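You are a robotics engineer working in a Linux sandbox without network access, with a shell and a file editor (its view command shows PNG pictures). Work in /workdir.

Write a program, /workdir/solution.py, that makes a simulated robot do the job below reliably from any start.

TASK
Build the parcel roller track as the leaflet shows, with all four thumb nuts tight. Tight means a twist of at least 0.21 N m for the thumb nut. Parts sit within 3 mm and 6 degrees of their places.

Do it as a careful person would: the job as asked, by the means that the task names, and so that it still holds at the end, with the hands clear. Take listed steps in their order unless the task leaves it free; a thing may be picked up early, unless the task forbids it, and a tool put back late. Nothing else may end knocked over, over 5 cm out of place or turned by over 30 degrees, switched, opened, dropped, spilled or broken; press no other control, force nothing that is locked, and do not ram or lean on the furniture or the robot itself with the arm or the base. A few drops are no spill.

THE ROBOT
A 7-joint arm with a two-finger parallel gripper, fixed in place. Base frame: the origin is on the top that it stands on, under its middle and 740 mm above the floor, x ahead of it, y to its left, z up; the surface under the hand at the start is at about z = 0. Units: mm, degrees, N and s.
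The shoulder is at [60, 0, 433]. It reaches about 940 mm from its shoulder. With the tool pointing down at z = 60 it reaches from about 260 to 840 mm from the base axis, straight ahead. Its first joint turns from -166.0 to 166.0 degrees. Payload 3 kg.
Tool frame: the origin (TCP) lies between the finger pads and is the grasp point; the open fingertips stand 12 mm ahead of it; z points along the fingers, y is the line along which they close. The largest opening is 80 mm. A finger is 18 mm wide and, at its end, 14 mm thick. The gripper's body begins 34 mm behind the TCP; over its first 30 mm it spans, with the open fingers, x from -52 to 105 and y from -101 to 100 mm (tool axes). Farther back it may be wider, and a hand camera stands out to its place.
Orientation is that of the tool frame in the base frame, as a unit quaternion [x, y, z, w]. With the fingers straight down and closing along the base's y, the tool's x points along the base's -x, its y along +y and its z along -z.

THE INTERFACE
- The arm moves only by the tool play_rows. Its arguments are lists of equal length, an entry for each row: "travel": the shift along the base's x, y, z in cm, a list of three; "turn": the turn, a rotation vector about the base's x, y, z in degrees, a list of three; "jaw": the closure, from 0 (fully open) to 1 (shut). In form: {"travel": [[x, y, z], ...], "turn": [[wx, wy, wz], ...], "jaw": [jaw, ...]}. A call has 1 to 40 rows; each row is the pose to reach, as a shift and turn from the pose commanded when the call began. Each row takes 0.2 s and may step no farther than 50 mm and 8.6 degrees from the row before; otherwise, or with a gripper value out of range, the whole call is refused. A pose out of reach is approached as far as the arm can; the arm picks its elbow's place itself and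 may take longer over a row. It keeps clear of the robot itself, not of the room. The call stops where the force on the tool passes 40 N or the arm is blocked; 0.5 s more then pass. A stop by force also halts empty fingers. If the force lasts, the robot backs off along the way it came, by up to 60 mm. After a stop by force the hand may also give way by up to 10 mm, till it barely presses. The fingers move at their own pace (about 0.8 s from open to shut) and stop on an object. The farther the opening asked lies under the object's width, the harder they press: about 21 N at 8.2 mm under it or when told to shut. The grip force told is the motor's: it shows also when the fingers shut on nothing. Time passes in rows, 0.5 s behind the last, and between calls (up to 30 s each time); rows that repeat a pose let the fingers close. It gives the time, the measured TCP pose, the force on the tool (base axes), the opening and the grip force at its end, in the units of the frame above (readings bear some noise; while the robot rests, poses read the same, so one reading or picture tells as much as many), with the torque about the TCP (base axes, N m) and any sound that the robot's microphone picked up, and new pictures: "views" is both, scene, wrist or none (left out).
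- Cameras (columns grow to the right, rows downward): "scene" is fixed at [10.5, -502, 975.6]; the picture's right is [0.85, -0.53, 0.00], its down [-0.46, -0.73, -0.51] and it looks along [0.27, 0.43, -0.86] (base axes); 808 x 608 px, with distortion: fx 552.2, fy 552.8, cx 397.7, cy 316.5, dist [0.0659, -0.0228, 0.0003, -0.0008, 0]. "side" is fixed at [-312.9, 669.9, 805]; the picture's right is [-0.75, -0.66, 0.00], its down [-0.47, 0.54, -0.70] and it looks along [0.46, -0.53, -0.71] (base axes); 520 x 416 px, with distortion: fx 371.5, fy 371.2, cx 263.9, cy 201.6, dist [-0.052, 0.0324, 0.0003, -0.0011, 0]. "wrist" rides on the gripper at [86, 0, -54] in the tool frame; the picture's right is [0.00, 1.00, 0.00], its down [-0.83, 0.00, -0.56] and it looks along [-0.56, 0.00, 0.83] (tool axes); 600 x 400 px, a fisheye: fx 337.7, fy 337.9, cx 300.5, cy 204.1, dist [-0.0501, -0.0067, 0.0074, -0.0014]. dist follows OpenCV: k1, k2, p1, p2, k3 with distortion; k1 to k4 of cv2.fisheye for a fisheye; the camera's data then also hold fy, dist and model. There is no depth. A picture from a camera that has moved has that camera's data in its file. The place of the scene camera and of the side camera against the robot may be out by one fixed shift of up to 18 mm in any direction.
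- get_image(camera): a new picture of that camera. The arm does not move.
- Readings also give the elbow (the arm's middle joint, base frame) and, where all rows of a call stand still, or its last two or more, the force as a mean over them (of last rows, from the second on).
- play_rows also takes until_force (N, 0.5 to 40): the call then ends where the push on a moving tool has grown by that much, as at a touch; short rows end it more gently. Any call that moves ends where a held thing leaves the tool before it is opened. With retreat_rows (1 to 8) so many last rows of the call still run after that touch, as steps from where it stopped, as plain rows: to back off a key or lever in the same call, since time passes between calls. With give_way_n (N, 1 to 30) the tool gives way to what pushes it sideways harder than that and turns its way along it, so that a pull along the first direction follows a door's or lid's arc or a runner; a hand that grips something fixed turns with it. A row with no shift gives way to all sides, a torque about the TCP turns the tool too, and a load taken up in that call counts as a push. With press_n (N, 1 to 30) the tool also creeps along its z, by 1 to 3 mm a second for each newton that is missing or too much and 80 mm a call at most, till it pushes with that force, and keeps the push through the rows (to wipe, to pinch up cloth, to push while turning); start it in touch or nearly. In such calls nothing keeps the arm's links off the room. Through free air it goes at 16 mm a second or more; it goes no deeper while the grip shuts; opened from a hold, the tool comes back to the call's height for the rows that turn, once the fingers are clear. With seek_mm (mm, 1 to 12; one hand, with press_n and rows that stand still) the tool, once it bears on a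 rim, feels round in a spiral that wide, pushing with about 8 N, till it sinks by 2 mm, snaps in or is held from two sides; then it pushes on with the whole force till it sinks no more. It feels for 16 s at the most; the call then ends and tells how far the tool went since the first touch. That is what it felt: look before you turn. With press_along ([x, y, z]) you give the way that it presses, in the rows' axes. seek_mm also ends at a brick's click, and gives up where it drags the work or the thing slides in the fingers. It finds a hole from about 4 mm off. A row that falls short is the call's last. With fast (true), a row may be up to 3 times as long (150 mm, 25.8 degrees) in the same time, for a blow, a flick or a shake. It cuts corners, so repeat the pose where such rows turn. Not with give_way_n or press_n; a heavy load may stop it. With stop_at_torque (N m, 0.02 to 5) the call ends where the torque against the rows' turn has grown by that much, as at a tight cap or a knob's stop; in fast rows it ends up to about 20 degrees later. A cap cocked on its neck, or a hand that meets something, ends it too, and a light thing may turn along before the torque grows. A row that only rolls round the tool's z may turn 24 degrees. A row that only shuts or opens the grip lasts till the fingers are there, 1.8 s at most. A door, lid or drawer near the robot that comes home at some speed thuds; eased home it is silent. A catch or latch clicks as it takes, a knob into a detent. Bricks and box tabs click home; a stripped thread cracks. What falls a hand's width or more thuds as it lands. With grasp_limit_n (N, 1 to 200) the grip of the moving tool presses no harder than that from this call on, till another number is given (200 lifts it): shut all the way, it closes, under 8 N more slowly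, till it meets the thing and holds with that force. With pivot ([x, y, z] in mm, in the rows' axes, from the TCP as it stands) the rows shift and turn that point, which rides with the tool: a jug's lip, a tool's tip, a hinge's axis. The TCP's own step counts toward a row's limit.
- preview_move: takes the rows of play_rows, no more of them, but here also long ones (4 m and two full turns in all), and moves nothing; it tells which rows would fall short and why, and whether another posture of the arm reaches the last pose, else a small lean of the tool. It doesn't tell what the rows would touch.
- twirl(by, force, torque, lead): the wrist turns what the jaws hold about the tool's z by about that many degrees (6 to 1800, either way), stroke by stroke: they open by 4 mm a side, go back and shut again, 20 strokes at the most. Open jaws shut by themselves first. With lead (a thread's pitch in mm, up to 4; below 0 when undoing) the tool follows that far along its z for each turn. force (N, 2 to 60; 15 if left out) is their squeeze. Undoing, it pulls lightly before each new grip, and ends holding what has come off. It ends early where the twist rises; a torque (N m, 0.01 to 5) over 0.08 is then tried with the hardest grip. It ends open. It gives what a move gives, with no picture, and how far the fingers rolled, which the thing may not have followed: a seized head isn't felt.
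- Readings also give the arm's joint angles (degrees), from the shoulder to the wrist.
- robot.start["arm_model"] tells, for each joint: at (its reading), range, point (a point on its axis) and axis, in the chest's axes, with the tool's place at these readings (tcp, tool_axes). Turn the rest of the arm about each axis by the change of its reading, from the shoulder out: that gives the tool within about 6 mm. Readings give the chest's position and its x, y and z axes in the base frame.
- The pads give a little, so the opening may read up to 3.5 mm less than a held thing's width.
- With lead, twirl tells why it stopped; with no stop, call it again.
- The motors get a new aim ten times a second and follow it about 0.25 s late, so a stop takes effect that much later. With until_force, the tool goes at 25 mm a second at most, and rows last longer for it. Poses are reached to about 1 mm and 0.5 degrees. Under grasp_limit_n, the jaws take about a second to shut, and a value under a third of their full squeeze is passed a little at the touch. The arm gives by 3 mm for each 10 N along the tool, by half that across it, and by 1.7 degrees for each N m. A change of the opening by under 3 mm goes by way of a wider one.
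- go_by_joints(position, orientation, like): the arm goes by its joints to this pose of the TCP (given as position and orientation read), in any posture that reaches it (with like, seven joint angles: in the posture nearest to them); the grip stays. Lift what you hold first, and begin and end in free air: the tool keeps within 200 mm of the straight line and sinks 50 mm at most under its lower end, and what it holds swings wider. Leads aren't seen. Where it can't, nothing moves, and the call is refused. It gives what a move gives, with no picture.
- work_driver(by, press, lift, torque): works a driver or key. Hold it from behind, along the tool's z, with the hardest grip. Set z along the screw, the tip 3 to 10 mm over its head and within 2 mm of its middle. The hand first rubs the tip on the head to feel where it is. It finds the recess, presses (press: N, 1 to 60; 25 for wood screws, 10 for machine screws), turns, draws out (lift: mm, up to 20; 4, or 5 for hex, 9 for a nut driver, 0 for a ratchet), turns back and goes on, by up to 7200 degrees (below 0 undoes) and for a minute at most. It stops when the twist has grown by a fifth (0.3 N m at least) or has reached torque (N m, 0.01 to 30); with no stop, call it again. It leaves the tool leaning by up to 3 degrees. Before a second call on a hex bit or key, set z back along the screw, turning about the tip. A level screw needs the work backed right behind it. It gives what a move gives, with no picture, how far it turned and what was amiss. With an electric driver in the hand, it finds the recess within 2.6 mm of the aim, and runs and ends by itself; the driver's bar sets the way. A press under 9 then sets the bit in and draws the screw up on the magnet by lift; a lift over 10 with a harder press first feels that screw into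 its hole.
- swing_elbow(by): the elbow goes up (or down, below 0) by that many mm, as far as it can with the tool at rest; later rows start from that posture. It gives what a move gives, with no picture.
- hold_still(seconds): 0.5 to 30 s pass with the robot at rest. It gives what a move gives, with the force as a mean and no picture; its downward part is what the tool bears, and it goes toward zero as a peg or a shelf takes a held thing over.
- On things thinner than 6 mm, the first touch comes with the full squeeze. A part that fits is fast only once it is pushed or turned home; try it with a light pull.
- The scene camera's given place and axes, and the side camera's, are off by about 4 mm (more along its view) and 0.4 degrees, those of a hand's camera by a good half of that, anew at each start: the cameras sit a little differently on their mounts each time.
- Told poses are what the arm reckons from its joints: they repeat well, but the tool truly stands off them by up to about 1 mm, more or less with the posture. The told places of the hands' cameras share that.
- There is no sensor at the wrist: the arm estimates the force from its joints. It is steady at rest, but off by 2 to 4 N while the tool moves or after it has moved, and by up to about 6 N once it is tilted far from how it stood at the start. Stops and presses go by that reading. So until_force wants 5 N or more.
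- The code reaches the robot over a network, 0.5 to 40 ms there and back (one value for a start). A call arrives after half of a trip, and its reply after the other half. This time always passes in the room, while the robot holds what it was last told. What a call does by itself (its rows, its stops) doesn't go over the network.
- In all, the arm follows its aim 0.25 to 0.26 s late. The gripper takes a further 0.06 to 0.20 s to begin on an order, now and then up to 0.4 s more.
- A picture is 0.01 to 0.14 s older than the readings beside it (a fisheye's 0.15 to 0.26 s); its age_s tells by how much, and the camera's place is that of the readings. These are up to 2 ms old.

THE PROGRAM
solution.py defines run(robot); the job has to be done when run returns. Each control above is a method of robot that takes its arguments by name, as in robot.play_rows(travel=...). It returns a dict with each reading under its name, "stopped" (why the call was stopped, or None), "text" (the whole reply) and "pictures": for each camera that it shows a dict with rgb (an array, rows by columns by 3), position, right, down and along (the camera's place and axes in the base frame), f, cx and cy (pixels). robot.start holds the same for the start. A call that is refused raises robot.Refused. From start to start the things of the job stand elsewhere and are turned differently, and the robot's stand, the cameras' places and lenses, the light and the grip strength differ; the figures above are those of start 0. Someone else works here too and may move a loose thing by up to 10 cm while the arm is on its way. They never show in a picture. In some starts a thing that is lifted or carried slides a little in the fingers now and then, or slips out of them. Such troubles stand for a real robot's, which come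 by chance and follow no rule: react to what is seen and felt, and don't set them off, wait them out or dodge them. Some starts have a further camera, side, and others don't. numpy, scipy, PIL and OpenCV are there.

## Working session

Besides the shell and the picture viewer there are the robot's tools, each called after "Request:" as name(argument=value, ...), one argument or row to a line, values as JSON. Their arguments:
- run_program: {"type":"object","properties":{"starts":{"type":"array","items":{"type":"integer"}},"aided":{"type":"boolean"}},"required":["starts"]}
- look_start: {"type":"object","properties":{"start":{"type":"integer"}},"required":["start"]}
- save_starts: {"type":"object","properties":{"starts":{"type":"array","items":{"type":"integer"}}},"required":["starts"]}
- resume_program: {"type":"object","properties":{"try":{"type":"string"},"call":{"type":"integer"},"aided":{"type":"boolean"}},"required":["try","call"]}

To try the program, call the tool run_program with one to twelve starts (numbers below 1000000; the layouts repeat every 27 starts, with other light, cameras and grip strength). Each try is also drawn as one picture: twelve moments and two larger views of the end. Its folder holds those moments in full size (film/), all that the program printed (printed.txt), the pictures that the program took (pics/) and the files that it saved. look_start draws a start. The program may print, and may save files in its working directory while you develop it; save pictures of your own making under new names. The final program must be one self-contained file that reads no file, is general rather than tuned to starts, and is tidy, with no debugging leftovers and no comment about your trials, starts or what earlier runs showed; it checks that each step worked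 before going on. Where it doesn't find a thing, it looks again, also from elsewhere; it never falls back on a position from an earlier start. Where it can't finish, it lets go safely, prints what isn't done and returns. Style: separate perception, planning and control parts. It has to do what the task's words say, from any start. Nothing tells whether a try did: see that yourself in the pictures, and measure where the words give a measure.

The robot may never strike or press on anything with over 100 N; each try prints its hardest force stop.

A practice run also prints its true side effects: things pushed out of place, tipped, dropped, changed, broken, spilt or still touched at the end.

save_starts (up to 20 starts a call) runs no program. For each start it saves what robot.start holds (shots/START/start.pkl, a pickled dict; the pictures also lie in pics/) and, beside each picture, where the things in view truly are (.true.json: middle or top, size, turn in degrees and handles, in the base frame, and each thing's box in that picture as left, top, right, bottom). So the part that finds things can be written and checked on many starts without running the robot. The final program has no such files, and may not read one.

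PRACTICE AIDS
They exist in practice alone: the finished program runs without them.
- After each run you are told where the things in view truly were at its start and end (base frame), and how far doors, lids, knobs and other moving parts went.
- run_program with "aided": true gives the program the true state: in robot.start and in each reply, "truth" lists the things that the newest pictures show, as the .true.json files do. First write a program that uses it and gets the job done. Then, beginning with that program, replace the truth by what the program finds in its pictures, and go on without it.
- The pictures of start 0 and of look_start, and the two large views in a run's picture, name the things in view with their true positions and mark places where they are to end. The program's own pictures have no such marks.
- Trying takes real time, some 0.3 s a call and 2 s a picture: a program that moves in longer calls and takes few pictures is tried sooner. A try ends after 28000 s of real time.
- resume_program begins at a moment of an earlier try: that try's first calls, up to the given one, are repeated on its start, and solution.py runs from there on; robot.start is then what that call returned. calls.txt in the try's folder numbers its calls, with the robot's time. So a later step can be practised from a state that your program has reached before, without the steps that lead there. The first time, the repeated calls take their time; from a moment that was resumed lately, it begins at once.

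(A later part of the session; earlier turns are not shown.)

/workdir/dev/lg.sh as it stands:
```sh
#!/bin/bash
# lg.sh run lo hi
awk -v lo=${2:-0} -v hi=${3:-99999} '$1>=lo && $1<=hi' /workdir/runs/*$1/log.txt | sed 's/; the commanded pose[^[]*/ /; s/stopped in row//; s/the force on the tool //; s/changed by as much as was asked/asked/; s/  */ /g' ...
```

```bash
cd /workdir/dev; cat src/75_scout.py
```

```text
# ======================================================================================
# Control: looking around
# ======================================================================================

SEAT_SUPPORT = 0.15


class Scout:
    """Takes the pictures and keeps the scene up to date; missed are finds that did not hold up."""

    def __init__(self, arm):
        self.arm, self.scene, self.surveys, self.missed = arm, None, 0, []

    @property
    def hand(self):
        return hand_spheres(self.arm.opening, self.arm.load)

    def look_from(self, lookouts, airspace=None):
        views = []
        for joints in lookouts:
            if joints is not None and self.arm.travel(joints, airspace or self.scene.airspace()):
                views.append(self.arm.look().behind(self.arm.carried_solids()))
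        return views

    def overview(self):
        """Pictures from high up, from other places each time."""
        airspace = self.scene.airspace() if self.scene else [GROUND.grown(200)]
        tools = first_lookouts(wrapped(17 * self.surveys, 45))
        self.surveys += 1
        self.arm.grip(80)
        views = self.look_from([best_stance(tool, self.hand, airspace)[1] for tool in tools], airspace)
        if self.arm.calibration is None:
            self.arm.calibration = Calibration(views)
            views = [self.arm.calibration.correct(view) for view in views]
        return views

    def survey(self, steps):
        """Looks over the whole table for the frame and for the parts that the steps need."""
        views = self.overview()
        room = self.scene.room if self.scene else find_room(views)
        views += self.look_from(plan_survey(room, views[0], views, 9 + 4 * (self.surveys > 1), self.hand),
                                [GROUND.grown(100)] + room.furniture)
        built = self.scene.built if self.scene else []
        room = find_room(views)
        scene = self.scene = Scene(room, find_frame(room, views, built), find_racks(room, views), built=built)
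        for kind in KINDS:
            scene.loose += self.find(kind, sum(step.kind is kind for step in steps), room.table, TABLE_HALF, views)
        print("survey", descr(scene.frame), [f"{p.model.name[:2]}{p.support*100:.0f}" for p in scene.loose])  # DEBUG
        self.missed = []
        self.gauge()

    def find(self, kind, count, area, half, views):
        scene = self.scene
        phantoms = [first for first, second in itertools.combinations(self.missed, 2)
                    if first.model is second.model is kind and apart(first.where, second.where) < 15]
        known = (scene.things() + solids_of(phantoms) + OWN_BASE
                 + [LEAFLET_BOARD.grown(6).moved(scene.room.leaflet)]
                 + [RED_CROSSBAR.moved(scene.frame)] * (kind is END_STOP))
        return find_parts(kind, count, area, half, views, scene.room.cover + scene.work(), known) if count else []

    def search(self, part):
        """Looks for a part around the place where it was last known, and tells if it found it."""
        spot, views = part.where[:3, 3] * (1, 1, 0), []
        for _ in range(2):
            eye = views[0].eye if views else None
            views += self.look_from([plan_look(self.scene, spot, 280, self.hand, other_eye=eye)[1]])
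        reach = 130 + part.model.half[0]
        found = self.find(part.model, 1, pose(spot), (reach, reach), views) if views else []
        print("   search", [(descr(p.where), round(p.support, 2)) for p in found])  # DEBUG
        self.scene.loose += found
        return bool(found)

    def sight_frame(self, views, doubt):
        scene = self.scene
        return measure_frame(scene.frame, views, doubt, scene.room.cover + solids_of(scene.loose), scene.built)

    def frame_stands(self, views, within):
        """Whether the views show the frame where it was last measured."""
        found = self.sight_frame(views, 5)
        studs = np.c_[STUDS, np.zeros(4)]
        shift = length(apply(found.where, studs) - apply(self.scene.frame, studs)).max()
        print("   frame", round(shift, 1), round(found.support, 2))  # DEBUG
        return found.support > 1.5 * FRAME_SUPPORT and shift < within

    def gauge(self, within=0.0):
        """Measures the frame anew, unless it stands within so much of its place; returns the views."""
        scene = self.scene
        looks = sorted(plan_frame_looks(scene, self.hand), key=lambda joints: length(joints - self.arm.joints))
        views = self.look_from(looks[:1])
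        if within and self.frame_stands(views, within):
            return views
        views += self.look_from(looks[1:])
        found = self.sight_frame(views, 5)
        print("   gauge", descr(inverse(scene.frame) @ found.where)[[0, 1, 3]], round(found.support, 2))  # DEBUG
        if found.support < 1.5 * FRAME_SUPPORT:
            return self.relocate(views)
        scene.frame = found.where
        return views

    def relocate(self, views):
        """Finds the frame again after it has moved, and returns the last views of it."""
        scene = self.scene
        views = views + self.look_from(plan_survey(scene.room, self.arm.look(), views, 5, self.hand))
        scene.frame = find_frame(scene.room, views, scene.built)
        views = self.look_from(plan_frame_looks(scene, self.hand))
        scene.frame = self.sight_frame(views, 8).where
        print("   relocate", descr(scene.frame))  # DEBUG
        return views

    def refresh(self, part, views):
        """Corrects a loose part's pose by the views; if they don't show it, it is searched for."""
        kind, cover = part.model, self.scene.room.cover + self.scene.things(part)
        found = recognise(part, views, cover)
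        last = edge_support(kind, found.where, views[-1:], cover)
        print("   see", descr(found.where), (found.where - part.where)[:3, 3], round(found.support, 2), round(last, 2), kind.stances.index(found.stance))  # DEBUG
        if found.support < 0.8 * kind.sure or last < 0.55 * kind.sure:
            self.scene.loose.remove(part)
            self.missed.append(part)
            self.search(part)
            raise Trouble(f"the {kind.name} was not where it had been seen")
        part.where, part.stance = found.where, found.stance

    def close_looks(self, part, other_eye):
        """Views of a part from close by and from elsewhere than another place of the camera."""
        kind = part.model
        targets = apply(part.where, kind.ends if kind.is_bar else [(0, 0, 0)])
        axis = part.where[:3, 0] * (not kind.is_ring)
        return self.look_from([
            plan_look(self.scene, target, 150, self.hand, other_eye=other_eye, axis=axis)[1]
            for target in targets])

    def locate(self, part, hover):
        """Looks at a loose part and its neighbours, before the hand goes to hover over it."""
        scene, outline = self.scene, outline_spheres(part.model, part.where)
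        views = self.close_looks(part, None if hover is None else apply(hover, CAMERA_MOUNT[:3, 3]))
        if views:
            self.refresh(part, views)
        for other in scene.loose:
            if other is not part and gap(other.solids, *outline) < 40:
                found = examine(other, views, scene.room.cover + scene.things(other), 0)
                if found.support > other.model.sure:
                    other.where = found.where
        return views

    def inspect(self, step, within):
        """The part that was let go over a step's seat; in doubt, it is looked at again."""
        scene, views = self.scene, [self.arm.look()] + self.gauge(1.3)
        others = [part for part in scene.built if part.where is not step.seat]
        cover = scene.room.cover + placed(FRAME.solids + solids_of(others), scene.frame)
        seat = scene.frame @ step.seat
        found = fit_seated(step.kind, seat, views, cover)
        print("   seat", descr(inverse(seat) @ found.where), round(found.support, 2))  # DEBUG
        if found.support < 2 * SEAT_SUPPORT or found.offset_from(seat) > within:
            views += self.close_looks(Part(step.kind, seat), views[0].eye)
            found = fit_seated(step.kind, seat, views, cover)
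            print("   seat again", descr(inverse(seat) @ found.where), round(found.support, 2))  # DEBUG
        return found
```

```bash
cd /workdir/dev; cat src/80_builder.py
```

```text
# ======================================================================================
# Control: the work
# ======================================================================================

SAFE_HEIGHT, HELD_SUPPORT = 135.0, 0.2
NUT_TORQUE, NUT_PLAY = 0.24, 1.5
MOST_SETBACKS, MOST_TURNS, MOST_PULLS = 25, 9, 3


class Builder:
    """Carries out the leaflet's steps; todo are those still open, slack the nuts not yet tight."""

    def __init__(self, robot):
        self.arm = Arm(robot)
        self.scout = Scout(self.arm)
        self.todo, self.slack = leaflet_steps(), []
        self.origin, self.lost, self.pulls = None, None, 0

    @property
    def scene(self):
        return self.scout.scene

    def start(self, errand):
        if not self.arm.travel(errand.joints, self.scene.airspace()):
            self.scene.failed.append(errand.tool)
            raise Trouble("there is no free way for the arm")

    def approach(self, part, step):
        """Brings the open hand over a part, and returns the pick that suits what it sees there."""
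        views = self.scout.locate(part, plan_fetch(self.scene, [part], step).hover)
        pick = plan_fetch(self.scene, [part], step)
        if not pick.part:
            self.scene.felt = []
            raise Trouble(f"the hand cannot get at the {part.model.name}")
        print(f"   pick {pick.cost:.0f}", descr(inverse(pick.held))[[0, 2, 4]], round(tilt(pick.tool)), round(pick.opening), pick.joints.round())  # DEBUG
        self.arm.grip(pick.opening)
        self.start(pick)
        planned = part.where
        self.scout.refresh(part, views + [self.arm.look()])
        if part.offset_from(planned) > 8 or not are_close(part.where, planned, 8, 6):
            raise Trouble(f"the {part.model.name} lies otherwise than planned for")
        correction = part.where @ inverse(planned)
        return replace(pick, way=[correction @ tool for tool in pick.way])

    def straddle(self, pick):
        """Lowers the open fingers round a part, and returns how far they stay from the pick.

        Where they meet something, they feel for a way a little to either side.
        """
        arm, height = self.arm, BACK_OFF
        arm.move(pick.way[0])
        for side in (0, 2, -2):
            tool = pick.tool @ pose((0, side, 0))
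            arm.move(backed_off(tool, height))
            if arm.move(tool, 5, until_force=10) and arm.error(tool) < 3:
                arm.settle(tool, 0.9)
            miss = (inverse(arm.tool) @ tool)[:3, 3]
            print("   miss", miss)  # DEBUG
            if length(miss[:2]) < 2.5 and miss[2] < 4.2:
                return miss
            height = min(miss[2] + 10, BACK_OFF)
        self.scene.felt += [Box(arm.tool @ pose((0, side * (pick.opening / 2 + 7), 20)), (5, 4, 8))
                            for side in (-1, 1)]
        self.withdraw(pick)
        raise Trouble(f"something was in the way of the fingers at the {pick.part.model.name}")

    def take(self, pick):
        """Closes the fingers round a part and lifts it clear."""
        arm, part = self.arm, pick.part
        self.scene.failed.append(pick.tool)
        miss = self.straddle(pick)
        arm.grip(0)
        print("   gap", arm.opening)  # DEBUG
        if not max(pick.width - 4.5, 1.5) < arm.opening < pick.opening - 1.5:
            self.withdraw(pick)
            raise Trouble(f"the fingers missed the {part.model.name}")
        self.scene.loose.remove(part)
        self.origin, arm.held_at = pick, pick.width
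        arm.load = Part(part.model, shifted(pick.held, miss * (1, 0, 1)))
        for tool in plan_exit(self.scene, pick, arm.load):
            arm.lift(tool)
        self.scene.felt, self.scene.failed = [], []

    def withdraw(self, pick):
        """Opens the fingers and backs away along the way of a pick."""
        self.arm.grip(pick.opening)
        for tool in (pick.way[1], pick.hover):
            self.arm.move(tool, 15)

    def sight_load(self):
        """Checks by eye how the part sits in the fingers, and returns the view."""
        view = self.arm.look()
        seen = fit_held(self.arm.load, view)
        print("   held", descr(inverse(self.arm.load.where) @ seen.where), round(seen.support, 2))  # DEBUG
        if seen.support > HELD_SUPPORT:
            self.arm.load = seen
        return view

    def carry(self, step):
        """Brings the held part over its seat and returns the errand, unless the grip doesn't suit."""
        for attempt in range(4):
            planned = self.arm.load
            errand = plan_place(self.scene, step, planned.where)
            if errand.hover is None:
                return None
            print(f"   place {errand.cost:.0f}", errand.drop, errand.joints.round())  # DEBUG
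            self.start(errand)
            view = self.sight_load().behind(self.arm.carried_solids())
            if attempt == 0 and not self.scout.frame_stands([view], 3):
                self.scout.gauge()
            elif length(rotation_vector(self.arm.load.where @ inverse(planned.where))) < 5:
                return errand
        return None

    def insert(self, step, errand, offset):
        """Lowers the held part past its ledges, and tells whether it got down to its drop."""
        arm, seat = self.arm, self.scene.frame @ errand.seat @ pose(offset)

        def tool_at(height):
            return raised(seat, height) @ inverse(arm.load.where)

        def height():
            return arm.tool[2, 3] - tool_at(0)[2, 3]

        def sink(to):
            if height() > to + 0.8:
                arm.move(raised(arm.tool, to - height()), 4, until_force=12)
            return height() < to + 1.8

        entry = tool_at(max(step.ledges[0] + 2, errand.drop))
        arm.move(raised(entry, errand.way[0][2, 3] - entry[2, 3]))
        if not arm.move(entry, 6, until_force=15):
            return False
        arm.settle(entry, 0.6)
        for ledge in step.ledges:
            if ledge > errand.drop and sink(ledge + 2):
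                arm.wiggle(min(7, height() - errand.drop), 1.5)
                print(f"   wiggled to {height() - ledge:.1f}")  # DEBUG
                if step.kind.is_ring and height() > ledge - 2.5:
                    arm.rows(np.zeros((2, 3)), press_n=6, seek_mm=4, press_along=[0, 0, -1])
                    print(f"   sought to {height() - ledge:.1f}")  # DEBUG
                if height() > ledge - 2:
                    return False
        if not sink(errand.drop) and height() > step.ledges[-1] - 3:
            return False
        self.sight_load()
        ends = apply(inverse(seat) @ arm.carried_part().where, step.kind.ends)
        print("   ends", ends[:, 2] - errand.drop)  # DEBUG
        return ends[:, 2].max() < max(errand.drop + 3, step.ledges[-1] - 3)

    def deliver(self, step):
        """Puts the held part on its seat and returns that seat, or None if it won't go there."""
        arm = self.arm
        for shift in (0, 0, 3, -3, 6, -6) if step.kind.is_bar else (0, 0, 0):
            errand = self.carry(step)
            if errand is None:
                return None
            is_down = self.insert(step, errand, (shift, 0, 0))
            if is_down:
                arm.grip(errand.opening)
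            arm.rise(errand.way[0][2, 3])
            if apart(arm.tool, errand.hover) > 10:
                arm.move(errand.hover)
            if is_down:
                return errand.seat
            self.scout.gauge()
        return None

    def set_down(self):
        """Leaves the held part on the bare table, or else where it was taken from."""
        arm, opening = self.arm, self.origin.opening
        errand = plan_set_down(self.scene, arm.load, opening)
        errand = self.origin if errand.hover is None else errand
        print("   set down", errand.tool[:3, 3], round(tilt(errand.tool)))  # DEBUG
        self.start(errand)
        for tool in errand.way[:2]:
            arm.move(tool)
        arm.move(errand.tool, 5, until_force=10)
        part = arm.carried_part()
        self.withdraw(replace(errand, opening=opening))
        self.scout.search(part)

    def fit_part(self):
        """Fetches the next part and puts it in its place."""
        step, part = plan_next(self.scene, self.todo)
        if part is None:
            self.scout.survey(self.todo)
            raise Trouble(f"no {step.kind.name} was in sight")
        print(step.kind.name, step.seat[:3, 3])  # DEBUG
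        self.take(self.approach(part, step))
        seat = self.deliver(step)
        if seat is None:
            raise Trouble(f"the {step.kind.name} has to be gripped anew")
        self.todo.remove(step)
        self.scene.built.append(Part(step.kind, step.seat))
        self.slack += [step] * (step.kind is THUMB_NUT)
        self.check(step, 0.8 * step.play)

    def check(self, step, expected):
        """Tells how high a step's part stands over its seat; if it is not on it, the step reopens."""
        found, seat = self.scout.inspect(step, expected), self.scene.frame @ step.seat
        is_seen = found.support > SEAT_SUPPORT
        if is_seen and found.offset_from(seat) < step.play:
            return found.where[2, 3] - seat[2, 3]
        self.scene.built = [part for part in self.scene.built if part.where is not step.seat]
        self.todo.insert(0, step)
        self.slack = [other for other in self.slack if other is not step]
        if is_seen:
            self.scene.loose.append(found)
        else:
            self.scout.search(found)
        raise Trouble(f"the {step.kind.name} did not settle in its place")

    def reach_stud(self, top):
        """Sets the open fingers round the top of a stud, and returns the errand that led there."""
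        arm, errand = self.arm, plan_spin(self.scene, top)
        if errand.hover is None:
            raise Trouble("the hand has no room at a stud")
        print("stud", errand.stroke, errand.joints.round())  # DEBUG
        arm.grip(errand.opening)
        self.start(errand)
        arm.move(errand.way[0])
        arm.move(errand.tool, 5, until_force=12)
        if arm.error(errand.tool) > 3:
            self.scene.failed.append(errand.tool)
            self.leave_stud(errand)
            self.scout.gauge()
            raise Trouble("the fingers did not get round a stud")
        return errand

    def leave_stud(self, errand):
        self.arm.grip(errand.opening)
        self.arm.roll(heading((inverse(self.arm.tool) @ errand.tool)[:3, 0]))
        self.arm.rise(errand.way[0][2, 3])
        self.arm.move(errand.hover)

    def draw_frame_out(self, top, shift):
        """Pulls the frame by one of its studs."""
        self.pulls += 1
        errand = self.reach_stud(top)
        self.arm.grip(0)
        self.arm.move(shifted(self.arm.tool, shift), 4)
        self.leave_stud(errand)
        self.scout.relocate([])

    def run_down(self, errand):
        """Turns the nut between the fingers, stroke by stroke, till it resists again and again."""
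        arm, first, stalls = self.arm, errand.tool @ pose(yaw=-errand.stroke / 2), []
        while len(stalls) < MOST_TURNS * 360 / errand.stroke and sum(stalls[-4:]) < 3:
            back = inverse(arm.tool) @ first
            arm.roll(heading(back[:3, 0]), back[2, 3])
            arm.settle(first, 1.0)
            arm.grip(0)
            if abs(arm.opening - THUMB_NUT.width) > 5:
                break
            start = arm.tool  # DEBUG
            stalls.append(not arm.roll(errand.stroke, 0.6, stop_at_torque=NUT_TORQUE))
            print("   stroke", round(heading((inverse(start) @ arm.tool)[:3, 0])), stalls[-1], arm.opening, arm.last["gripper_force"], arm.last["ft_torque"][2]) if len(stalls) < 3 or stalls[-1] else 0  # DEBUG
            arm.grip(errand.opening)
        print("   strokes", errand.stroke, "".join(".x"[s] for s in stalls), arm.opening, arm.joints.round())  # DEBUG
        return sum(stalls[-4:]) == 3

    def tighten(self, step):
        errand = self.reach_stud(self.scene.frame @ step.seat)
        has_stalled = self.run_down(errand)
        self.leave_stud(errand)
        if self.check(step, NUT_PLAY) > NUT_PLAY or not has_stalled:
            raise Trouble("a nut is not tight yet")
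        self.slack.remove(step)

    def advance(self):
        if self.scene is None:
            self.scout.survey(self.todo)
        elif self.arm.load:
            self.set_down()
        elif self.pulls < MOST_PULLS and plan_pull(self.scene):
            self.draw_frame_out(*plan_pull(self.scene))
        elif self.slack:
            self.tighten(self.slack[0])
        else:
            self.fit_part()

    def recover(self):
        """Gets the hand clear after a setback, and looks for a part that has been lost."""
        if not self.arm.load:
            self.arm.grip(self.arm.opening + 4)
        self.arm.rise(SAFE_HEIGHT)
        lost, self.lost = self.lost, None
        if lost and not self.scout.search(lost):
            self.scout.survey(self.todo)

    def build(self):
        is_upset, setbacks = False, 0
        while (self.todo or self.slack) and setbacks < MOST_SETBACKS:
            try:
                if is_upset:
                    self.recover()
                is_upset = False
                self.advance()
            except (Trouble, self.arm.robot.Refused) as error:
                print(f"Setback: {error}.")
                self.lost = error.part if isinstance(error, Loss) else self.lost
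                is_upset, setbacks = True, setbacks + 1

    def finish(self):
        """Lets go of what is held, takes the hand away and tells what is left undone."""
        try:
            if self.arm.load:
                self.set_down()
            self.arm.rise(SAFE_HEIGHT + 60)
        except (Trouble, self.arm.robot.Refused) as error:
            print(f"Setback: {error}.")
        for step in self.todo:
            print(f"Not done: a {step.kind.name} is not in its place.")
        for _ in self.slack:
            print("Not done: a thumb nut is not tight.")
        if not self.todo and not self.slack:
            print("The roller track is built and its four nuts are tight.")


def run(robot):
    builder = Builder(robot)
    builder.build()
    builder.finish()


def descr(T):  # DEBUG
    return np.r_[T[:3, 3], Rotation.from_matrix(T[:3, :3]).as_euler('ZYX', degrees=True)]  # DEBUG
np.set_printoptions(precision=1, suppress=True, linewidth=200)  # DEBUG
```

```bash
cd /workdir/dev; ./lg.sh 041_start14 140 200 170; cat rec.py
```

```text
 143 305 wiggled to -4.9
 145 306 held [ 0.1 -0. 0.1 -0. -0.2 0. ] 0.32
 145 306 ends [-0.8 0.2]
 150 312 frame 1.9 0.56
 153 319 gauge [-0.2 0. -0.4] 0.5
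 153 319 seat [ 0.1 -0.2 -0.4 -0. 0.3 -0. ] 0.45
 153 319 ## ok
 153 319 ## case spacer [ 194. -157. 13.] 6
 157 328 see [ 194.5 -156.3 13.4 -0. -0. -0. ] [0.9 0.5 0.8] 0.0 0.5 0
 164 341 search [(array([ 193.5, -156.7, 9.1, -0. , 0. , 0. ]), 0.54)]
 164 341 Setback: the spacer was not where it had been seen.
 169 351 see [ 194.9 -157. 11.4 -0. -0. 0. ] [ 1.4 -0.3 2.3] 0.61 0.61 0
 169 351 pick 6 [ 0. 11. 0.] 0 27 [ -79. 22. 9. 162. -132. 5. -118.]
 177 367 see [ 195.1 -157.3 10.7 -0. -0. 0. ] [ 0.2 -0.3 -0.7] 0.41 0.22 0
 183 379 search []
 183 379 Setback: the spacer was not where it had been seen.
 186 392 see [ 274. -254.7 10.6 -0. 0. -0. ] [ 0.8 -1.3 -2. ] 0.61 0.61 0
 186 392 pick 2 [ 0. 11. 0.] 0 27 [ -50. 21. 0. 163. 1. -4. -150.]
 189 399 see [ 274.5 -254.7 9.9 -0. 0. -0. ] [ 0.4 0. -0.7] 0.57 0.56 0
 194 407 miss [-0. -0.4 -0.7]
 195 408 gap 16.6
 197 411 place 0 2 [ 68. 29. -0. 130. 1. 21. 96.]
from truth import *
MODELS={m.name:m for m in KINDS+[FRAME]}
class Rec:
    def __init__(self,run):
        self.dir=glob.glob(f'/workdir/runs/*{run}')[-1]; d=pickle.load(open(self.dir+'/rec.pkl','rb')); self.__dict__.update(d); self.cache={}; self.files=dict(zip(sorted(self.truth),sorted(glob.glob(self.dir+'/pics/*_wrist.png'),key=lambda f:int(f.split('/')[-1].split('_')[0]))[1:]))
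    def view(self,n,tool=None):
        if n not in self.cache:
            v=View(pic(self.files[n]),np.eye(4) if tool is None else tool,80); v.mount=self.cal[0]; v.image=v.image*self.cal[1]; v.number=n
            if len(self.cache)>30: self.cache.clear()
            self.cache[n]=v
        return copy.copy(self.cache[n])
    def dec(self,x):
        t=x[0]
        if t=='view': v=self.view(x[1],x[2]); v.tool=x[2]; v.cover=self.dec(x[3]); return v
        if t=='stance': return MODELS[x[1]].stances[x[2]]
        if t=='model': return MODELS[x[1]]
        if t=='solid': return globals()[x[1]](np.vstack([np.float64(x[2]),(0,0,0,1)]),x[3])
        if t=='obj':
            o=globals()[x[1]].__new__(globals()[x[1]]); o.__dict__.update({k:self.dec(v) for k,v in x[2].items()}); return o
        if t=='list': return [self.dec(v) for v in x[1]]
        return x[1]
    def calls(self,name,lo=0,hi=1e9):
        for nm,n,a,r in self.rec:
            if nm==name and lo<=n<=hi: yield n,self.dec(a),self.dec(r)
    def state(self,n):
        return self.dec(self.states[max(k for k in self.states if k<=n)])
    def true(self,n,part):
        T=self.truth.get(n) or []
        if isinstance(T,dict): T=T.get('things',T)
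        T=[t for t in T if t['name']==part.model.name]
        t=min(T,key=lambda t:length(t['centre']-part.where[:3,3]),default=None)
        return t if t and length(t['centre']-part.where[:3,3])<25 else None
```

```bash
cd /workdir/dev; cat src/45_parts.py; cat src/30_views.py
```

```text
# ======================================================================================
# Perception: the loose parts
# ======================================================================================

def part_template(kind, stance):
    """A part from above against each side of its surroundings."""
    half_length, half_width = stance.outline

    def round_template(x, y, yaw):
        radius, sector = np.hypot(x, y), np.round(np.arctan2(y, x) / np.pi * 3) % 6
        body = mean_over((radius > 5 * stance.is_round) & (radius < np.mean(stance.outline)))
        bore = 0.3 * stance.is_round * (body - mean_over(radius < 3.5))
        around = np.abs(radius - half_width - 6) < 3.5
        return [body + bore - mean_over(around & (sector == index)) for index in range(6)]

    def oblong_template(x, y, yaw):
        ends = oblong(np.abs(x) - half_length - 7, y, 5, half_width)
        return [mean_over(oblong(x - end * half_length / 2, y, half_length / 2, half_width))
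                - 0.85 * mean_over(oblong(x - end * half_length / 2, y - side * (half_width + 6), half_length / 2, 4))
                - 0.15 * mean_over(ends) for end in (-1, 1) for side in (-1, 1)]

    return round_template if kind.is_ring else oblong_template


def weakest(scores):
    return 0.85 * np.min(scores, axis=0) + 0.15 * np.mean(scores, axis=0)


def guesses(kind, stance, area, half, views, cover):
    """The places in an area that look most like a part from above, the likeliest first."""
    reach = np.hypot(*stance.outline) + 14
    chart = Chart(raised(area, np.mean(stance.heights) + kind.half[2] / 2), half, np.clip(reach / 35, 1.5, 3.5))
    layer, seen = chart.mosaic(views, kind.look, cover)
    if not seen.any():
        return []
    layer = layer[tuple(ndimage.distance_transform_edt(~seen, return_distances=False, return_indices=True))]
    yaws = [0] if kind.is_ring else np.arange(0, 180, 400 / reach)
    matches = chart.matches(layer, part_template(kind, stance), reach, yaws, 150, 12, weakest)
    return [raised(where, -kind.half[2] / 2) for score, where in matches if score > 0.12]


def overlaps(part, solids):
    """Whether much of a part lies in the solids or right under them."""
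    points = apply(part.where, part.model.skin * (1, 1, 0))
    points = points + np.outer((0, 7, 14), (0, 0, 1))[:, None]
    return np.mean(np.min([solid.distance(points) for solid in solids], axis=(0, 1)) < 3) > 0.3


def leeway(stance, shift, rise, sway):
    """The range of a part's six shifts and turns, if its outline is known to within shift."""
    turn = 0 if stance.is_round else np.degrees(shift / max(stance.outline[0] - 12, 18))
    to_part = np.abs(stance.turn[:3, :3].T)
    return np.r_[to_part @ (shift, shift, rise), to_part @ (*np.multiply(stance.sway, sway), turn)]


def likeness(part, views, cover):
    """How much a part's skin has the look of its kind."""
    points, shares = apply(part.where, part.model.skin * (1, 1, abs(part.where[2, 2]))), [0.0]
    reach = 15 * part.model.is_ring
    patch = Chart(pose(), (1.3 * reach,) * 2, 1.3).points
    for view in views:
        shares += [part.model.look(view.colours(view.project(point + patch)))[reach, reach]
                   for point in points[view.shows(points, cover)]]
    return float(np.mean(shares))


def examine(part, views, cover, rise):
    """The part as the views show it, near a rough pose whose height may be off by rise."""
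    kind, stance = part.model, part.stance

    def improved(best, start, extent):
        found = fit(kind, scan(kind, start, views, extent, cover), views,
                    np.minimum(leeway(stance, 5, rise / 2, 1), 5), cover)
        is_better = found.support > best.support and found.where[2, 3] > stance.heights[0] - 4
        return found if is_better else best

    best = improved(Fit(part.where, 0.0, None), part.where, leeway(stance, 7, rise, max(stance.sway) > 8))
    if kind.is_bar:
        best = improved(best, part.where, leeway(stance, 3, 0, 0))
        best = improved(best, best.where, (45, 0, 0, 0, 0, 0))
    else:
        best = improved(best, part.where, leeway(stance, 12, 0, 0) * (1 if kind.is_ring else (2, 0.7, 1, 1, 1, 0.6)))
    best = improved(best, best.where, leeway(stance, 2.5, rise / 2, 0.7))
    part = Part(kind, best.where, stance)
    part.support = best.support * (likeness(part, views, cover) > 0.22)
    return part


def views_of(part, views, cover):
    """The views that show a part's ends best."""
    chosen = [view for end in part.model.ends for view in best_views(
        views, part.where @ pose(end), 3 if part.model.is_ring else 2, cover)]
    return [view for view in views if view in chosen]


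def distinct(parts):
    """The parts, best first, without those that lie where a better one does."""
    kept = []
    for part in sorted(parts, key=lambda part: -part.support):
        if not any(overlaps(part, other.solids) for other in kept):
            kept.append(part)
    return kept


def best_reading(kind, stance, where, views, cover, rise):
    """The part that fits the views best in a stance, near a place where it was seen from above."""
    turns = (0, 45, 90, 135) if kind.is_ring and not stance.is_round else (0,)
    parts = [Part(kind, where @ pose(yaw=turn) @ stance.turn, stance) for turn in turns]
    return max((examine(part, views, cover, rise) for part in parts), key=lambda part: part.support)


def recognise(part, views, cover):
    """A part as close views show it; a ring may lie otherwise than it seemed to from afar."""
    kind, found = part.model, examine(part, views, cover, 5)
    for stance in kind.stances if kind.is_ring else ():
        low, high = stance.heights
        if stance is not part.stance and low - 8 < part.where[2, 3] < high + 6:
            other = best_reading(kind, stance, pose(part.where[:3, 3]), views, cover, 5)
            found = other if other.support > found.support + 0.04 else found
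    return found


def find_parts(kind, count, area, half, views, cover, known):
    """Up to count parts of a kind in an area of the table, other than the known solids."""
    found, sure = [], []
    for stance in kind.stances:
        tries = count - len(sure) + 5
        for where in guesses(kind, stance, area, half, views, cover):
            if overlaps(Part(kind, where), known + solids_of(sure)):
                continue
            hiding = cover + [solid for solid in known
                              if solid.distance(where[:3, 3]) < kind.half[0] + 30]
            chosen = views_of(Part(kind, where), views, hiding)
            part = best_reading(kind, stance, where, chosen, hiding, np.ptp(stance.heights) / 2)
            if part.support > 0.8 * kind.sure and not overlaps(part, known):
                found = distinct(found + [part])
            sure, tries = [part for part in found if part.support > kind.sure], tries - 1
            if len(sure) == count:
                return sure
            if tries == 0:
                break
    return found[:count]


def fit_held(load, view):
    """The pose in the tool's axes of a part that may have shifted or swung between the fingers."""
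    kind, expected = load.model, view.tool @ load.where
    lengthwise, roll = (0 if kind.is_bar else 1), (0 if kind.is_roller else 0.3)
    prior = (lengthwise, 0.3, 1, roll, 1, 0 if kind.is_ring else 0.3)
    found = fit(kind, expected, [view], prior)
    for extent, margin in (((9 * lengthwise, 0, 0, 0, 0, 0), 0.02), ((7 * lengthwise, 0, 7, 0, 14, 0), 0.05)):
        other = fit(kind, scan(kind, expected, [view], extent), [view], prior)
        found = other if other.support > found.support + margin else found
    return Part(kind, inverse(view.tool) @ found.where, support=found.support)


def fit_seated(kind, seat, views, cover):
    """A part that should be at its seat, but may have stuck above it."""
    height = 14 if kind.is_ring else 5
    prior = (1, 1, 2, 0, 0, 0) if kind.is_ring else (1, 1, 2, 0 if kind.is_roller else 2, 1.5, 0.5)
    near = fit(kind, seat, views, prior, cover)
    extent = (0, 0, height, 0, 0 if kind.is_ring else np.degrees(height / kind.half[0]), 0)
    far = fit(kind, scan(kind, raised(seat, height), views, extent, cover), views, prior, cover)
    found = far if far.support > near.support + 0.02 else near
    part = Part(kind, found.where, kind.stances[0])
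    part.support = found.support * (likeness(part, views, cover) > (0.3 if kind.tint else -np.inf))
    return part


# ======================================================================================
# Perception: pictures, and fitting a model's edges to them
# ======================================================================================

CAMERA_MOUNT = pose((85.7, 0, -55.5), pitch=-34.24) @ pose(yaw=90)
SMALL_STEPS = twist(0.05 * np.eye(6))


def edge_field(colours):
    """Each pixel's edge strength (0 to 1), as a vector at twice the angle of its gradient."""
    levels = cv2.GaussianBlur(np.log(colours + 12), (0, 0), 0.8)
    across, down = (cv2.Sobel(levels, cv2.CV_32F, *order, scale=1 / 8) for order in ((1, 0), (0, 1)))
    vectors = np.stack([(across ** 2 - down ** 2).sum(axis=-1), 2 * (across * down).sum(axis=-1)], -1)
    return vectors / ((across ** 2 + down ** 2).sum(axis=-1, keepdims=True) + 0.003)


class View:
    """One picture of the hand camera, with the pose of the tool that took it."""

    def __init__(self, picture, tool, opening):
        self.tool, self.mount = tool, CAMERA_MOUNT
        self.focal = np.array([picture["f"], picture.get("fy", picture["f"])])
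        self.centre = np.array([picture["cx"], picture["cy"]])
        self.distortion = np.array(picture["dist"][:4])
        self.image = np.asarray(picture["rgb"], np.float32)[..., :3]
        self.size = np.array(self.image.shape[1::-1])
        self.cover = placed(finger_solids(opening), tool)
        self.fields = {}

    @property
    def eye(self):
        return apply(self.tool, self.mount[:3, 3])

    def from_pose(self, tool):
        """The same camera at another pose of the tool, to tell what it would show there."""
        other = copy.copy(self)
        other.tool, other.cover = tool, placed(finger_solids(80), tool)
        return other

    def behind(self, solids):
        """The same picture, with what the solids hide left out."""
        other = copy.copy(self)
        other.cover = self.cover + solids
        return other

    def sharpness(self, points):
        """A measure of how near and how steeply the camera looks down on the points."""
        rays = points - self.eye
        return 100 * np.abs(rays[..., 2]) / length(rays) ** 2

    def project(self, points):
        camera = self.tool @ self.mount
        local = (np.asarray(points) - camera[:3, 3]) @ camera[:3, :3]
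        off_axis = np.maximum(length(local[..., :2]), 1e-9)
        angle = np.minimum(np.arctan2(off_axis, local[..., 2]), 1.4)
        bent = angle * np.polyval([*self.distortion[::-1], 1.0], angle ** 2)
        return local[..., :2] * (bent / off_axis)[..., None] * self.focal + self.centre

    def shows(self, points, cover=(), border=4):
        """Which points are inside the picture and not hidden by the fingers or by cover."""
        pixels = self.project(points)
        inside = ((pixels > border) & (pixels < self.size - 1 - border)).all(axis=-1)
        inside &= (length(pixels - self.centre) < 335) & (pixels[..., 1] < self.size[1] - 25)
        inside[inside] = ~hidden([*self.cover, *cover], self.eye, points[inside])
        return inside

    def colours(self, pixels):
        grid = np.asarray(pixels, np.float32).reshape(len(pixels), -1, 2)
        found = cv2.remap(self.image, grid, None, cv2.INTER_LINEAR,
                          borderMode=cv2.BORDER_REPLICATE)
        return found.reshape(*np.shape(pixels)[:-1], 3)

    def layer(self, measure):
        if measure not in self.fields:
            self.fields[measure] = measure(self.image)
        return self.fields[measure]

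    def edges(self, blur, tint=None):
        """The picture's edge field; with a tint, the edges of other colours count for less."""
        near = 1.0 if tint is None else cv2.dilate(self.layer(tint), np.ones((5, 5)))[..., None]
        return cv2.GaussianBlur(self.layer(edge_field) * (0.15 + 0.85 * near), (0, 0), blur)


class Trace:
    """Sample points on a model's visible edges in one view, and the contrast across them."""

    STEP = 0.5

    def __init__(self, view, model, where, reach, cover=()):
        self.view, self.reach = view, reach
        eye = apply(inverse(where), view.eye)
        points, directions = model.edges(eye)
        seen = view.shows(apply(where, points), cover)
        self.points, self.directions = points[seen], directions[seen]
        self.pixels = view.project(apply(where, self.points))
        ahead = view.project(apply(where, self.points + 0.1 * self.directions))
        self.tangents = unit(ahead - self.pixels)
        self.normals = self.tangents[:, ::-1] * (-1, 1)
        self.offsets = np.arange(-reach, reach + 0.01, self.STEP)
        self.contrast, self.strength = self.measure(model.tint)

    def measure(self, tint):
        if not len(self.points):
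            return np.zeros((2, 0, len(self.offsets)))
        across = np.arange(-self.reach - 2, self.reach + 2.01, self.STEP)
        line = self.pixels[:, None] + across[:, None] * self.normals[:, None]
        colours = np.mean([self.view.colours(line + slide * self.tangents[:, None])
                           for slide in (-1.2, 0, 1.2)], axis=0)
        contrast = length(colours[:, 6:-2] - colours[:, 2:-6])
        relative = contrast / (length(colours[:, 4:-4]) + 40)
        strength = relative / (relative + 0.12)
        if tint is not None:
            share = tint(colours)
            strength *= 0.15 + 0.85 * np.maximum(share[:, 8:], share[:, :-8])
        return contrast, strength

    def slopes(self, where):
        """How far the points move across their edges for each mm and degree of the pose."""
        moved = self.view.project([apply(where @ step, self.points) for step in SMALL_STEPS])
        return ((moved - self.pixels) * self.normals).sum(axis=-1).T / 0.05

    def nearest_edges(self):
        """For each point, the offset of the most likely edge in the picture, and its weight."""
        left, middle, right = self.contrast[:, :-2], self.contrast[:, 1:-1], self.contrast[:, 2:]
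        merit = np.where((middle >= left) & (middle > right), self.strength[:, 1:-1], 0)
        nearness = np.exp(-(self.offsets[1:-1] / self.reach) ** 2)
        pick = np.arange(len(merit)), (merit * nearness).argmax(axis=1)
        curve = np.minimum(left[pick] - 2 * middle[pick] + right[pick], -1e-6)
        fine = np.clip(0.5 * (left[pick] - right[pick]) / curve, -0.5, 0.5)
        return self.offsets[1:-1][pick[1]] + fine * self.STEP, merit[pick]


@dataclass
class Fit:
    where: np.ndarray
    support: float
    spread: np.ndarray


def robust_step(rows, offsets, weights, prior, drift, scale):
    """A least-squares step that discounts stray edges and is held back by a prior."""
    stiffness = np.diag(1 / np.maximum(prior, 1e-4) ** 2)
    step = np.zeros(len(prior))
    for width in np.array([3, 2, 1.4, 1, 1]) * scale:
        trust = weights / (1 + ((offsets - rows @ step) / width) ** 2) ** 2
        normal = rows.T @ (rows * trust[:, None]) + stiffness
        step = np.linalg.solve(normal, rows.T @ (trust * offsets) - stiffness @ drift)
    return step, np.sqrt(np.diag(np.linalg.inv(normal)))


def visible_traces(model, where, views, reach, cover):
    traces = [Trace(view, model, where, reach, cover) for view in views]
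    return [trace for trace in traces if len(trace.points)]


def edge_support(model, where, views, cover=()):
    """The mean strength of the edges that lie where the model has them."""
    found = [trace.nearest_edges() for trace in visible_traces(model, where, views, 2, cover)]
    if not found:
        return 0.0
    offsets, weights = (np.concatenate(column) for column in zip(*found))
    return float(np.mean(weights * np.exp(-(offsets / 1.3) ** 2)))


def alignment(view, points, directions, poses, blur, tint=None):
    """For each of many poses, how well some points on a model's edges lie on the picture's."""
    def pixels_of(spots, frames):
        return view.project(spots @ frames[..., :3, :3].swapaxes(-1, -2) + frames[..., None, :3, 3])

    pixels = pixels_of(points, poses)
    tangents = unit(pixels_of(points + directions, poses) - pixels)
    found = cv2.remap(view.edges(blur, tint), np.float32(pixels), None, cv2.INTER_LINEAR)
    return (found[..., 0] * (tangents[..., 1] ** 2 - tangents[..., 0] ** 2)
            - found[..., 1] * 2 * tangents[..., 0] * tangents[..., 1]).sum(axis=1)


def scan(model, where, views, extent, cover=()):
    """The best pose on a grid of shifts and turns; extent gives the range of each of the six."""
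    traces = visible_traces(model, where, views, 1, cover)
    if not traces:
        return where
    rows = np.vstack([trace.slopes(where) for trace in traces])
    pixel_range = np.percentile(np.abs(rows), 97, axis=0) * extent
    for stride in (2, 3, 4, 6, 9, 14, 20):
        counts = np.ceil(pixel_range / stride).astype(int)
        if np.prod(2 * counts + 1) < 1500:
            break
    poses = where @ twist(np.array(list(itertools.product(
        *[np.linspace(-size, size, 2 * count + 1) for size, count in zip(extent, counts)]))))
    merit = 0.0
    for trace in traces:
        some = slice(None, None, 1 + len(rows) // 300)
        merit += alignment(trace.view, trace.points[some], trace.directions[some], poses,
                           stride / 2, model.tint)
    return poses[merit.argmax()]


def fit(model, where, views, prior, cover=(), reaches=(6, 4, 3, 2, 2)):
    """Moves the model onto the pictures' edges; prior tells how unsure each of the six is."""
    prior, drift = np.array(prior, float), np.zeros(6)
    spread = prior
    for reach in reaches:
        traces = visible_traces(model, where, views, reach, cover)
        if not traces:
            return Fit(where, 0.0, prior)
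        rows = np.vstack([trace.slopes(where) for trace in traces])
        offsets, weights = (np.concatenate(column)
                            for column in zip(*[trace.nearest_edges() for trace in traces]))
        step, spread = robust_step(rows, offsets, weights, prior, drift, reach / 2.5)
        where, drift = where @ twist(step), drift + step
    return Fit(where, edge_support(model, where, views, cover), spread)


class Calibration:
    """The camera's true mount and its white balance, from the open fingers in its pictures."""

    def __init__(self, views):
        own = [view.from_pose(np.eye(4)) for view in views]
        for view in own:
            view.cover = []
        starts = [pose(CAMERA_MOUNT[:3, 2] * depth) for depth in range(-18, 19, 6)]
        rough = [scan(OPEN_FINGERS, start, own, (7, 8, 6, 0, 0, 0)) for start in starts]
        found = max((fit(OPEN_FINGERS, where, own, (3, 3, 3, 0.25, 0.25, 0.25)) for where in rough),
                    key=lambda found: found.support)
        if found.support < 0.5:
            raise Trouble("the hand camera does not show the fingers")
        self.mount = inverse(found.where) @ CAMERA_MOUNT
        whites = np.vstack([view.colours(view.project(apply(found.where, FINGER_WHITE)))[:, None]
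                            for view in own])[:, 0]
        whites = whites[whites.max(axis=1) <= np.median(whites.max(axis=1))]
        self.gain = np.float32(np.median(whites.mean(axis=1, keepdims=True) / whites, axis=0))

    def correct(self, view):
        view.mount, view.image, view.fields = self.mount, view.image * self.gain, {}
        return view
```

```bash
cd /workdir/dev; cat util.py; cat src/58_lookouts.py; cat dbg.py
```

```text
from lib import *
import json,glob,pickle,time
def pic(path):
    p=json.load(open(path.replace('.png','.json'))); p['rgb']=cv2.imread(path)[:,:,::-1].copy(); return p
def told(p):
    T=pose(p['position']); T[:3,:3]=Rotation.from_matrix(np.array([p[n] for n in ('right','down','along')]).T).as_matrix(); return T@inverse(CAMERA_MOUNT)
def view(path,gap=80):
    p=pic(path); return View(p,told(p),gap)
def save(n,im): cv2.imwrite('/workdir/v/'+n+'.png',np.ascontiguousarray(np.clip(im,0,255).astype(np.uint8)[:,:,::-1]))
def overlay(view,items,scale=2,cover=()):
    im=cv2.resize(np.clip(view.image,0,255).astype(np.uint8),None,fx=scale,fy=scale,interpolation=cv2.INTER_CUBIC)
    for model,where in items:
        t=Trace(view,model,where,2,cover)
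        if not len(t.points): continue
        o,w=t.nearest_edges()
        for u,a,b in zip(t.pixels,o,w):
            cv2.circle(im,tuple((((u+0.5)*scale-0.5)*8).astype(int)),8,(0,255,0) if abs(a)<1 and b>0.25 else (255,0,0),-1,cv2.LINE_AA,3)
    return im
def grid(ims,cols):
    ims=list(ims)
    while len(ims)%cols: ims.append(ims[0]*0)
    return np.vstack([np.hstack(ims[i:i+cols]) for i in range(0,len(ims),cols)])
def label(im,t):
    im=np.ascontiguousarray(np.clip(im,0,255).astype(np.uint8)); cv2.putText(im,str(t),(5,18),0,0.55,(255,0,255),2); return im
def ortho(v,frame,xr,yr,res):
    X,Y=np.meshgrid(np.arange(*xr,res),np.arange(*yr,res)); P=apply(frame,np.stack([X,Y,0*X],-1)); return v.colours(v.project(P))
def descr(T):
    return np.r_[T[:3,3],Rotation.from_matrix(T[:3,:3]).as_euler('ZYX',degrees=True)]
def mdesc(M): return M[:3,3].round(2),rotation_vector(M@inverse(CAMERA_MOUNT)).round(2)
M0=twist((0,0,0,-.16,0,.04))@CAMERA_MOUNT; M0[:3,3]=(86.1,0.05,-53.85)
def v0(run,n,gap):
    p=pic(glob.glob(f'/workdir/runs/{run}_*/pics/{n}_wrist.png')[0]); s=pickle.load(open('/workdir/shots/0/start.pkl','rb'))
    v=View(p,shifted(told(p),s['position']-told(s['pictures']['wrist'])[:3,3]),gap); v.mount=M0; return v
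# ======================================================================================
# Planning: where to look from
# ======================================================================================

def lookout(bearing, radius, height, pitch):
    return pose(SHOULDER * (1, 1, 0), bearing) @ pose((radius, 0, height), pitch=pitch) @ DOWN


def first_lookouts(offset=0.0):
    """High poses near the robot, which are safe before anything is known of the room."""
    return [lookout(bearing + offset, 380, 330, 15) for bearing in (90, 45, 0, -45, -90)]


def plan_survey(room, camera, views, count, hand):
    """Postures for further pictures, which show best what the views have shown least."""
    cells = Chart(room.table, TABLE_HALF, 40).points.reshape(-1, 3)

    def merit(view):
        return view.shows(cells, room.cover) * (view.sharpness(cells) / 0.27) ** 4

    seen = sum(merit(view) for view in views)
    tools = [lookout(*place) for place in itertools.product(
        range(-120, 121, 15), range(340, 741, 80), (240,), (10, 32))]
    tools = [tool for tool in tools if all(apart(tool, view.tool) > 20 for view in views)]
    merits = np.array([merit(camera.from_pose(tool)) for tool in tools])
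    chosen = []
    while len(chosen) < count and merits.any():
        best = np.log((seen + merits + 0.08) / (seen + 0.08)).sum(axis=1).argmax()
        if gap(room.furniture, carried(tools[best][None], hand), hand[:, 3])[0] > 30:
            effort, joints = best_stance(tools[best], hand, room.furniture)
            if effort < 4:
                chosen.append(joints)
                seen = seen + merits[best]
        merits[best] = 0
    return sorted(chosen, key=lambda joints: joints[0])


def plan_look(scene, target, distance, hand, yaws=range(0, 360, 30), other_eye=None, axis=np.zeros(3)):
    """An easy posture from which the camera sees a point.

    It keeps away from another camera place; a distance along a part's axis doesn't count for that.
    """
    bearing, airspace, options = heading(target - SHOULDER), scene.airspace(), []
    for lean, yaw, stretch in itertools.product((0, -15, 15, -30, 30, -45), yaws, (1, 1.25, 1.6)):
        aim = apply(CAMERA_MOUNT, np.array([0, -0.2, 0.98]) * distance * stretch)
        tool = pose(target, bearing, lean) @ pose(yaw=yaw - bearing) @ DOWN @ pose(-aim)
        eye = apply(tool, CAMERA_MOUNT[:3, 3])
        sight = unit(eye - target)
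        cost = 6 * (stretch - 1) + shortfall(sight[2], 0.92) * 12 + abs(lean) / 30
        if other_eye is not None:
            parallax = sight - unit(other_eye - target)
            cost += shortfall(length(parallax - parallax @ axis * axis), 0.5) * 10
        options.append((cost, tool, eye))
    best = np.inf, None
    for cost, tool, eye in sorted(options, key=lambda option: option[0]):
        if cost + 0.7 >= best[0]:
            break
        if (gap(airspace, carried(tool[None], hand), hand[:, 3])[0] > 14
                and not hidden(scene.room.cover, eye, target[None])[0]):
            effort, joints = best_stance(tool, hand, airspace)
            best = min(best, (cost + effort, joints), key=lambda option: option[0])
    return best


def plan_frame_looks(scene, hand):
    """Postures that show the whole frame, if possible from its two long sides."""
    middle, yaw = apply(scene.frame, (0, 0, 30)), heading(scene.frame[:3, 0])
    looks = [plan_look(scene, middle, 235, hand, yaw + side + np.array([0, -20, 20]))
             for side in (90, -90)]
    return [joints for _, joints in looks if joints is not None]


# ---- development hooks (not part of the final program)
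import pickle as _pk, time as _tm, builtins as _bi
_LOG = open("log.txt", "w"); _REC = []; _STATES = {}; _TRUTH = {}; _TOOLS = {}


class _Proxy:
    def __init__(self, robot):
        self._r, self.n, self.t, self.Refused, self.start = robot, 0, 0.0, robot.Refused, robot.start

    def __getattr__(self, name):
        def call(**k):
            self.n += 1
            r = getattr(self._r, name)(**k)
            self.t = r.get("time_s", self.t)
            if k.get("views"):
                _TRUTH[self.n] = r.get("truth")
            if r.get("sound") or "heard" in r["text"]:
                print("   sound", r.get("sound") or r["text"][r["text"].find("heard"):][:40].split("\n")[0])
            return r
        return call


_RACKS = {}; _P = None; _SETBACKS = []


def print(*a, **k):
    s = " ".join(str(x) for x in a)
    _LOG.write(f"{_P.n if _P else 0:4d} {_P.t if _P else 0:5.0f} {s}\n"); _LOG.flush()
    if s.startswith("Setback"):
        _SETBACKS.append(s)
    if s.startswith(("Setback", "Not done", "The roller", "##")):
        _bi.print(_P.n, s[:150])


def _enc(x):
    if isinstance(x, View):
        return ("view", x.number, x.tool, _enc(x.cover))
    if isinstance(x, Racks):
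        return _RACKS.setdefault(id(x), ("obj", "Racks", dict(margins=("raw", np.float32(x.margins)), chart=("obj", "Chart", {k: ("raw", np.float32(v)) for k, v in x.chart.__dict__.items()}), keep=("raw", None))))
    if isinstance(x, Stance):
        return next(("stance", k.name, i) for k in KINDS for i, s in enumerate(k.stances) if s is x)
    if isinstance(x, Model):
        return ("model", x.name)
    if isinstance(x, Solid):
        return ("solid", type(x).__name__, np.float32(x.frame[:3]), np.float32(x.half))
    if isinstance(x, (Part, Scene, Room, Step, Fit, Errand, Racks, Chart)):
        return ("obj", type(x).__name__, {k: _enc(v) for k, v in x.__dict__.items()})
    if isinstance(x, (list, tuple)):
        return ("list", [_enc(v) for v in x])
    return ("raw", x)


def _record(name):
    inner = globals()[name]

    def outer(*a):
        args = _enc(a); r = inner(*a)
        if name != "examine" or not _IN_FIND:
            _REC.append((name, _P.n, args, _enc(r)))
        return r
    globals()[name] = outer


_IN_FIND = []
_find = find_parts


def find_parts(*a):
    _IN_FIND.append(1)
    try:
        return _find(*a)
    finally:
        _IN_FIND.pop()


for _n in ("examine", "fit_held", "fit_seated", "measure_frame", "find_parts"):
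    _record(_n)
_look = Arm.look


def _look2(self):
    v = _look(self); v.number = _P.n; _TOOLS[_P.n] = (self.tool, self.opening)
    return v


Arm.look = _look2
_advance = Builder.advance


def _dump(b):
    c = b.arm.calibration
    _pk.dump(dict(rec=_REC, states=_STATES, truth=_TRUTH, tools=_TOOLS, cal=(c.mount, c.gain) if c else None), open("rec.pkl", "wb"))


def _advance2(self):
    _STATES[_P.n] = _enc([self.scene, self.todo, self.slack, self.arm.load, self.arm.joints])
    _dump(self)
    if _P.t > 2700 or len(_SETBACKS) > 9:
        raise KeyboardInterrupt
    _advance(self)


Builder.advance = _advance2


def _prepare(builder):
    pass


def run(robot):
    global _P
    _P = _Proxy(robot); t0 = _tm.time()
    builder = Builder(_P)
    _prepare(builder)
    try:
        builder.build()
        builder.finish()
    except BaseException:
        import traceback; print("## " + traceback.format_exc()[-140:]); print(traceback.format_exc())
    _dump(builder)
    print(f"## robot {_P.t:.0f} s, real {_tm.time() - t0:.0f} s, cpu {_tm.process_time():.0f} s")
```

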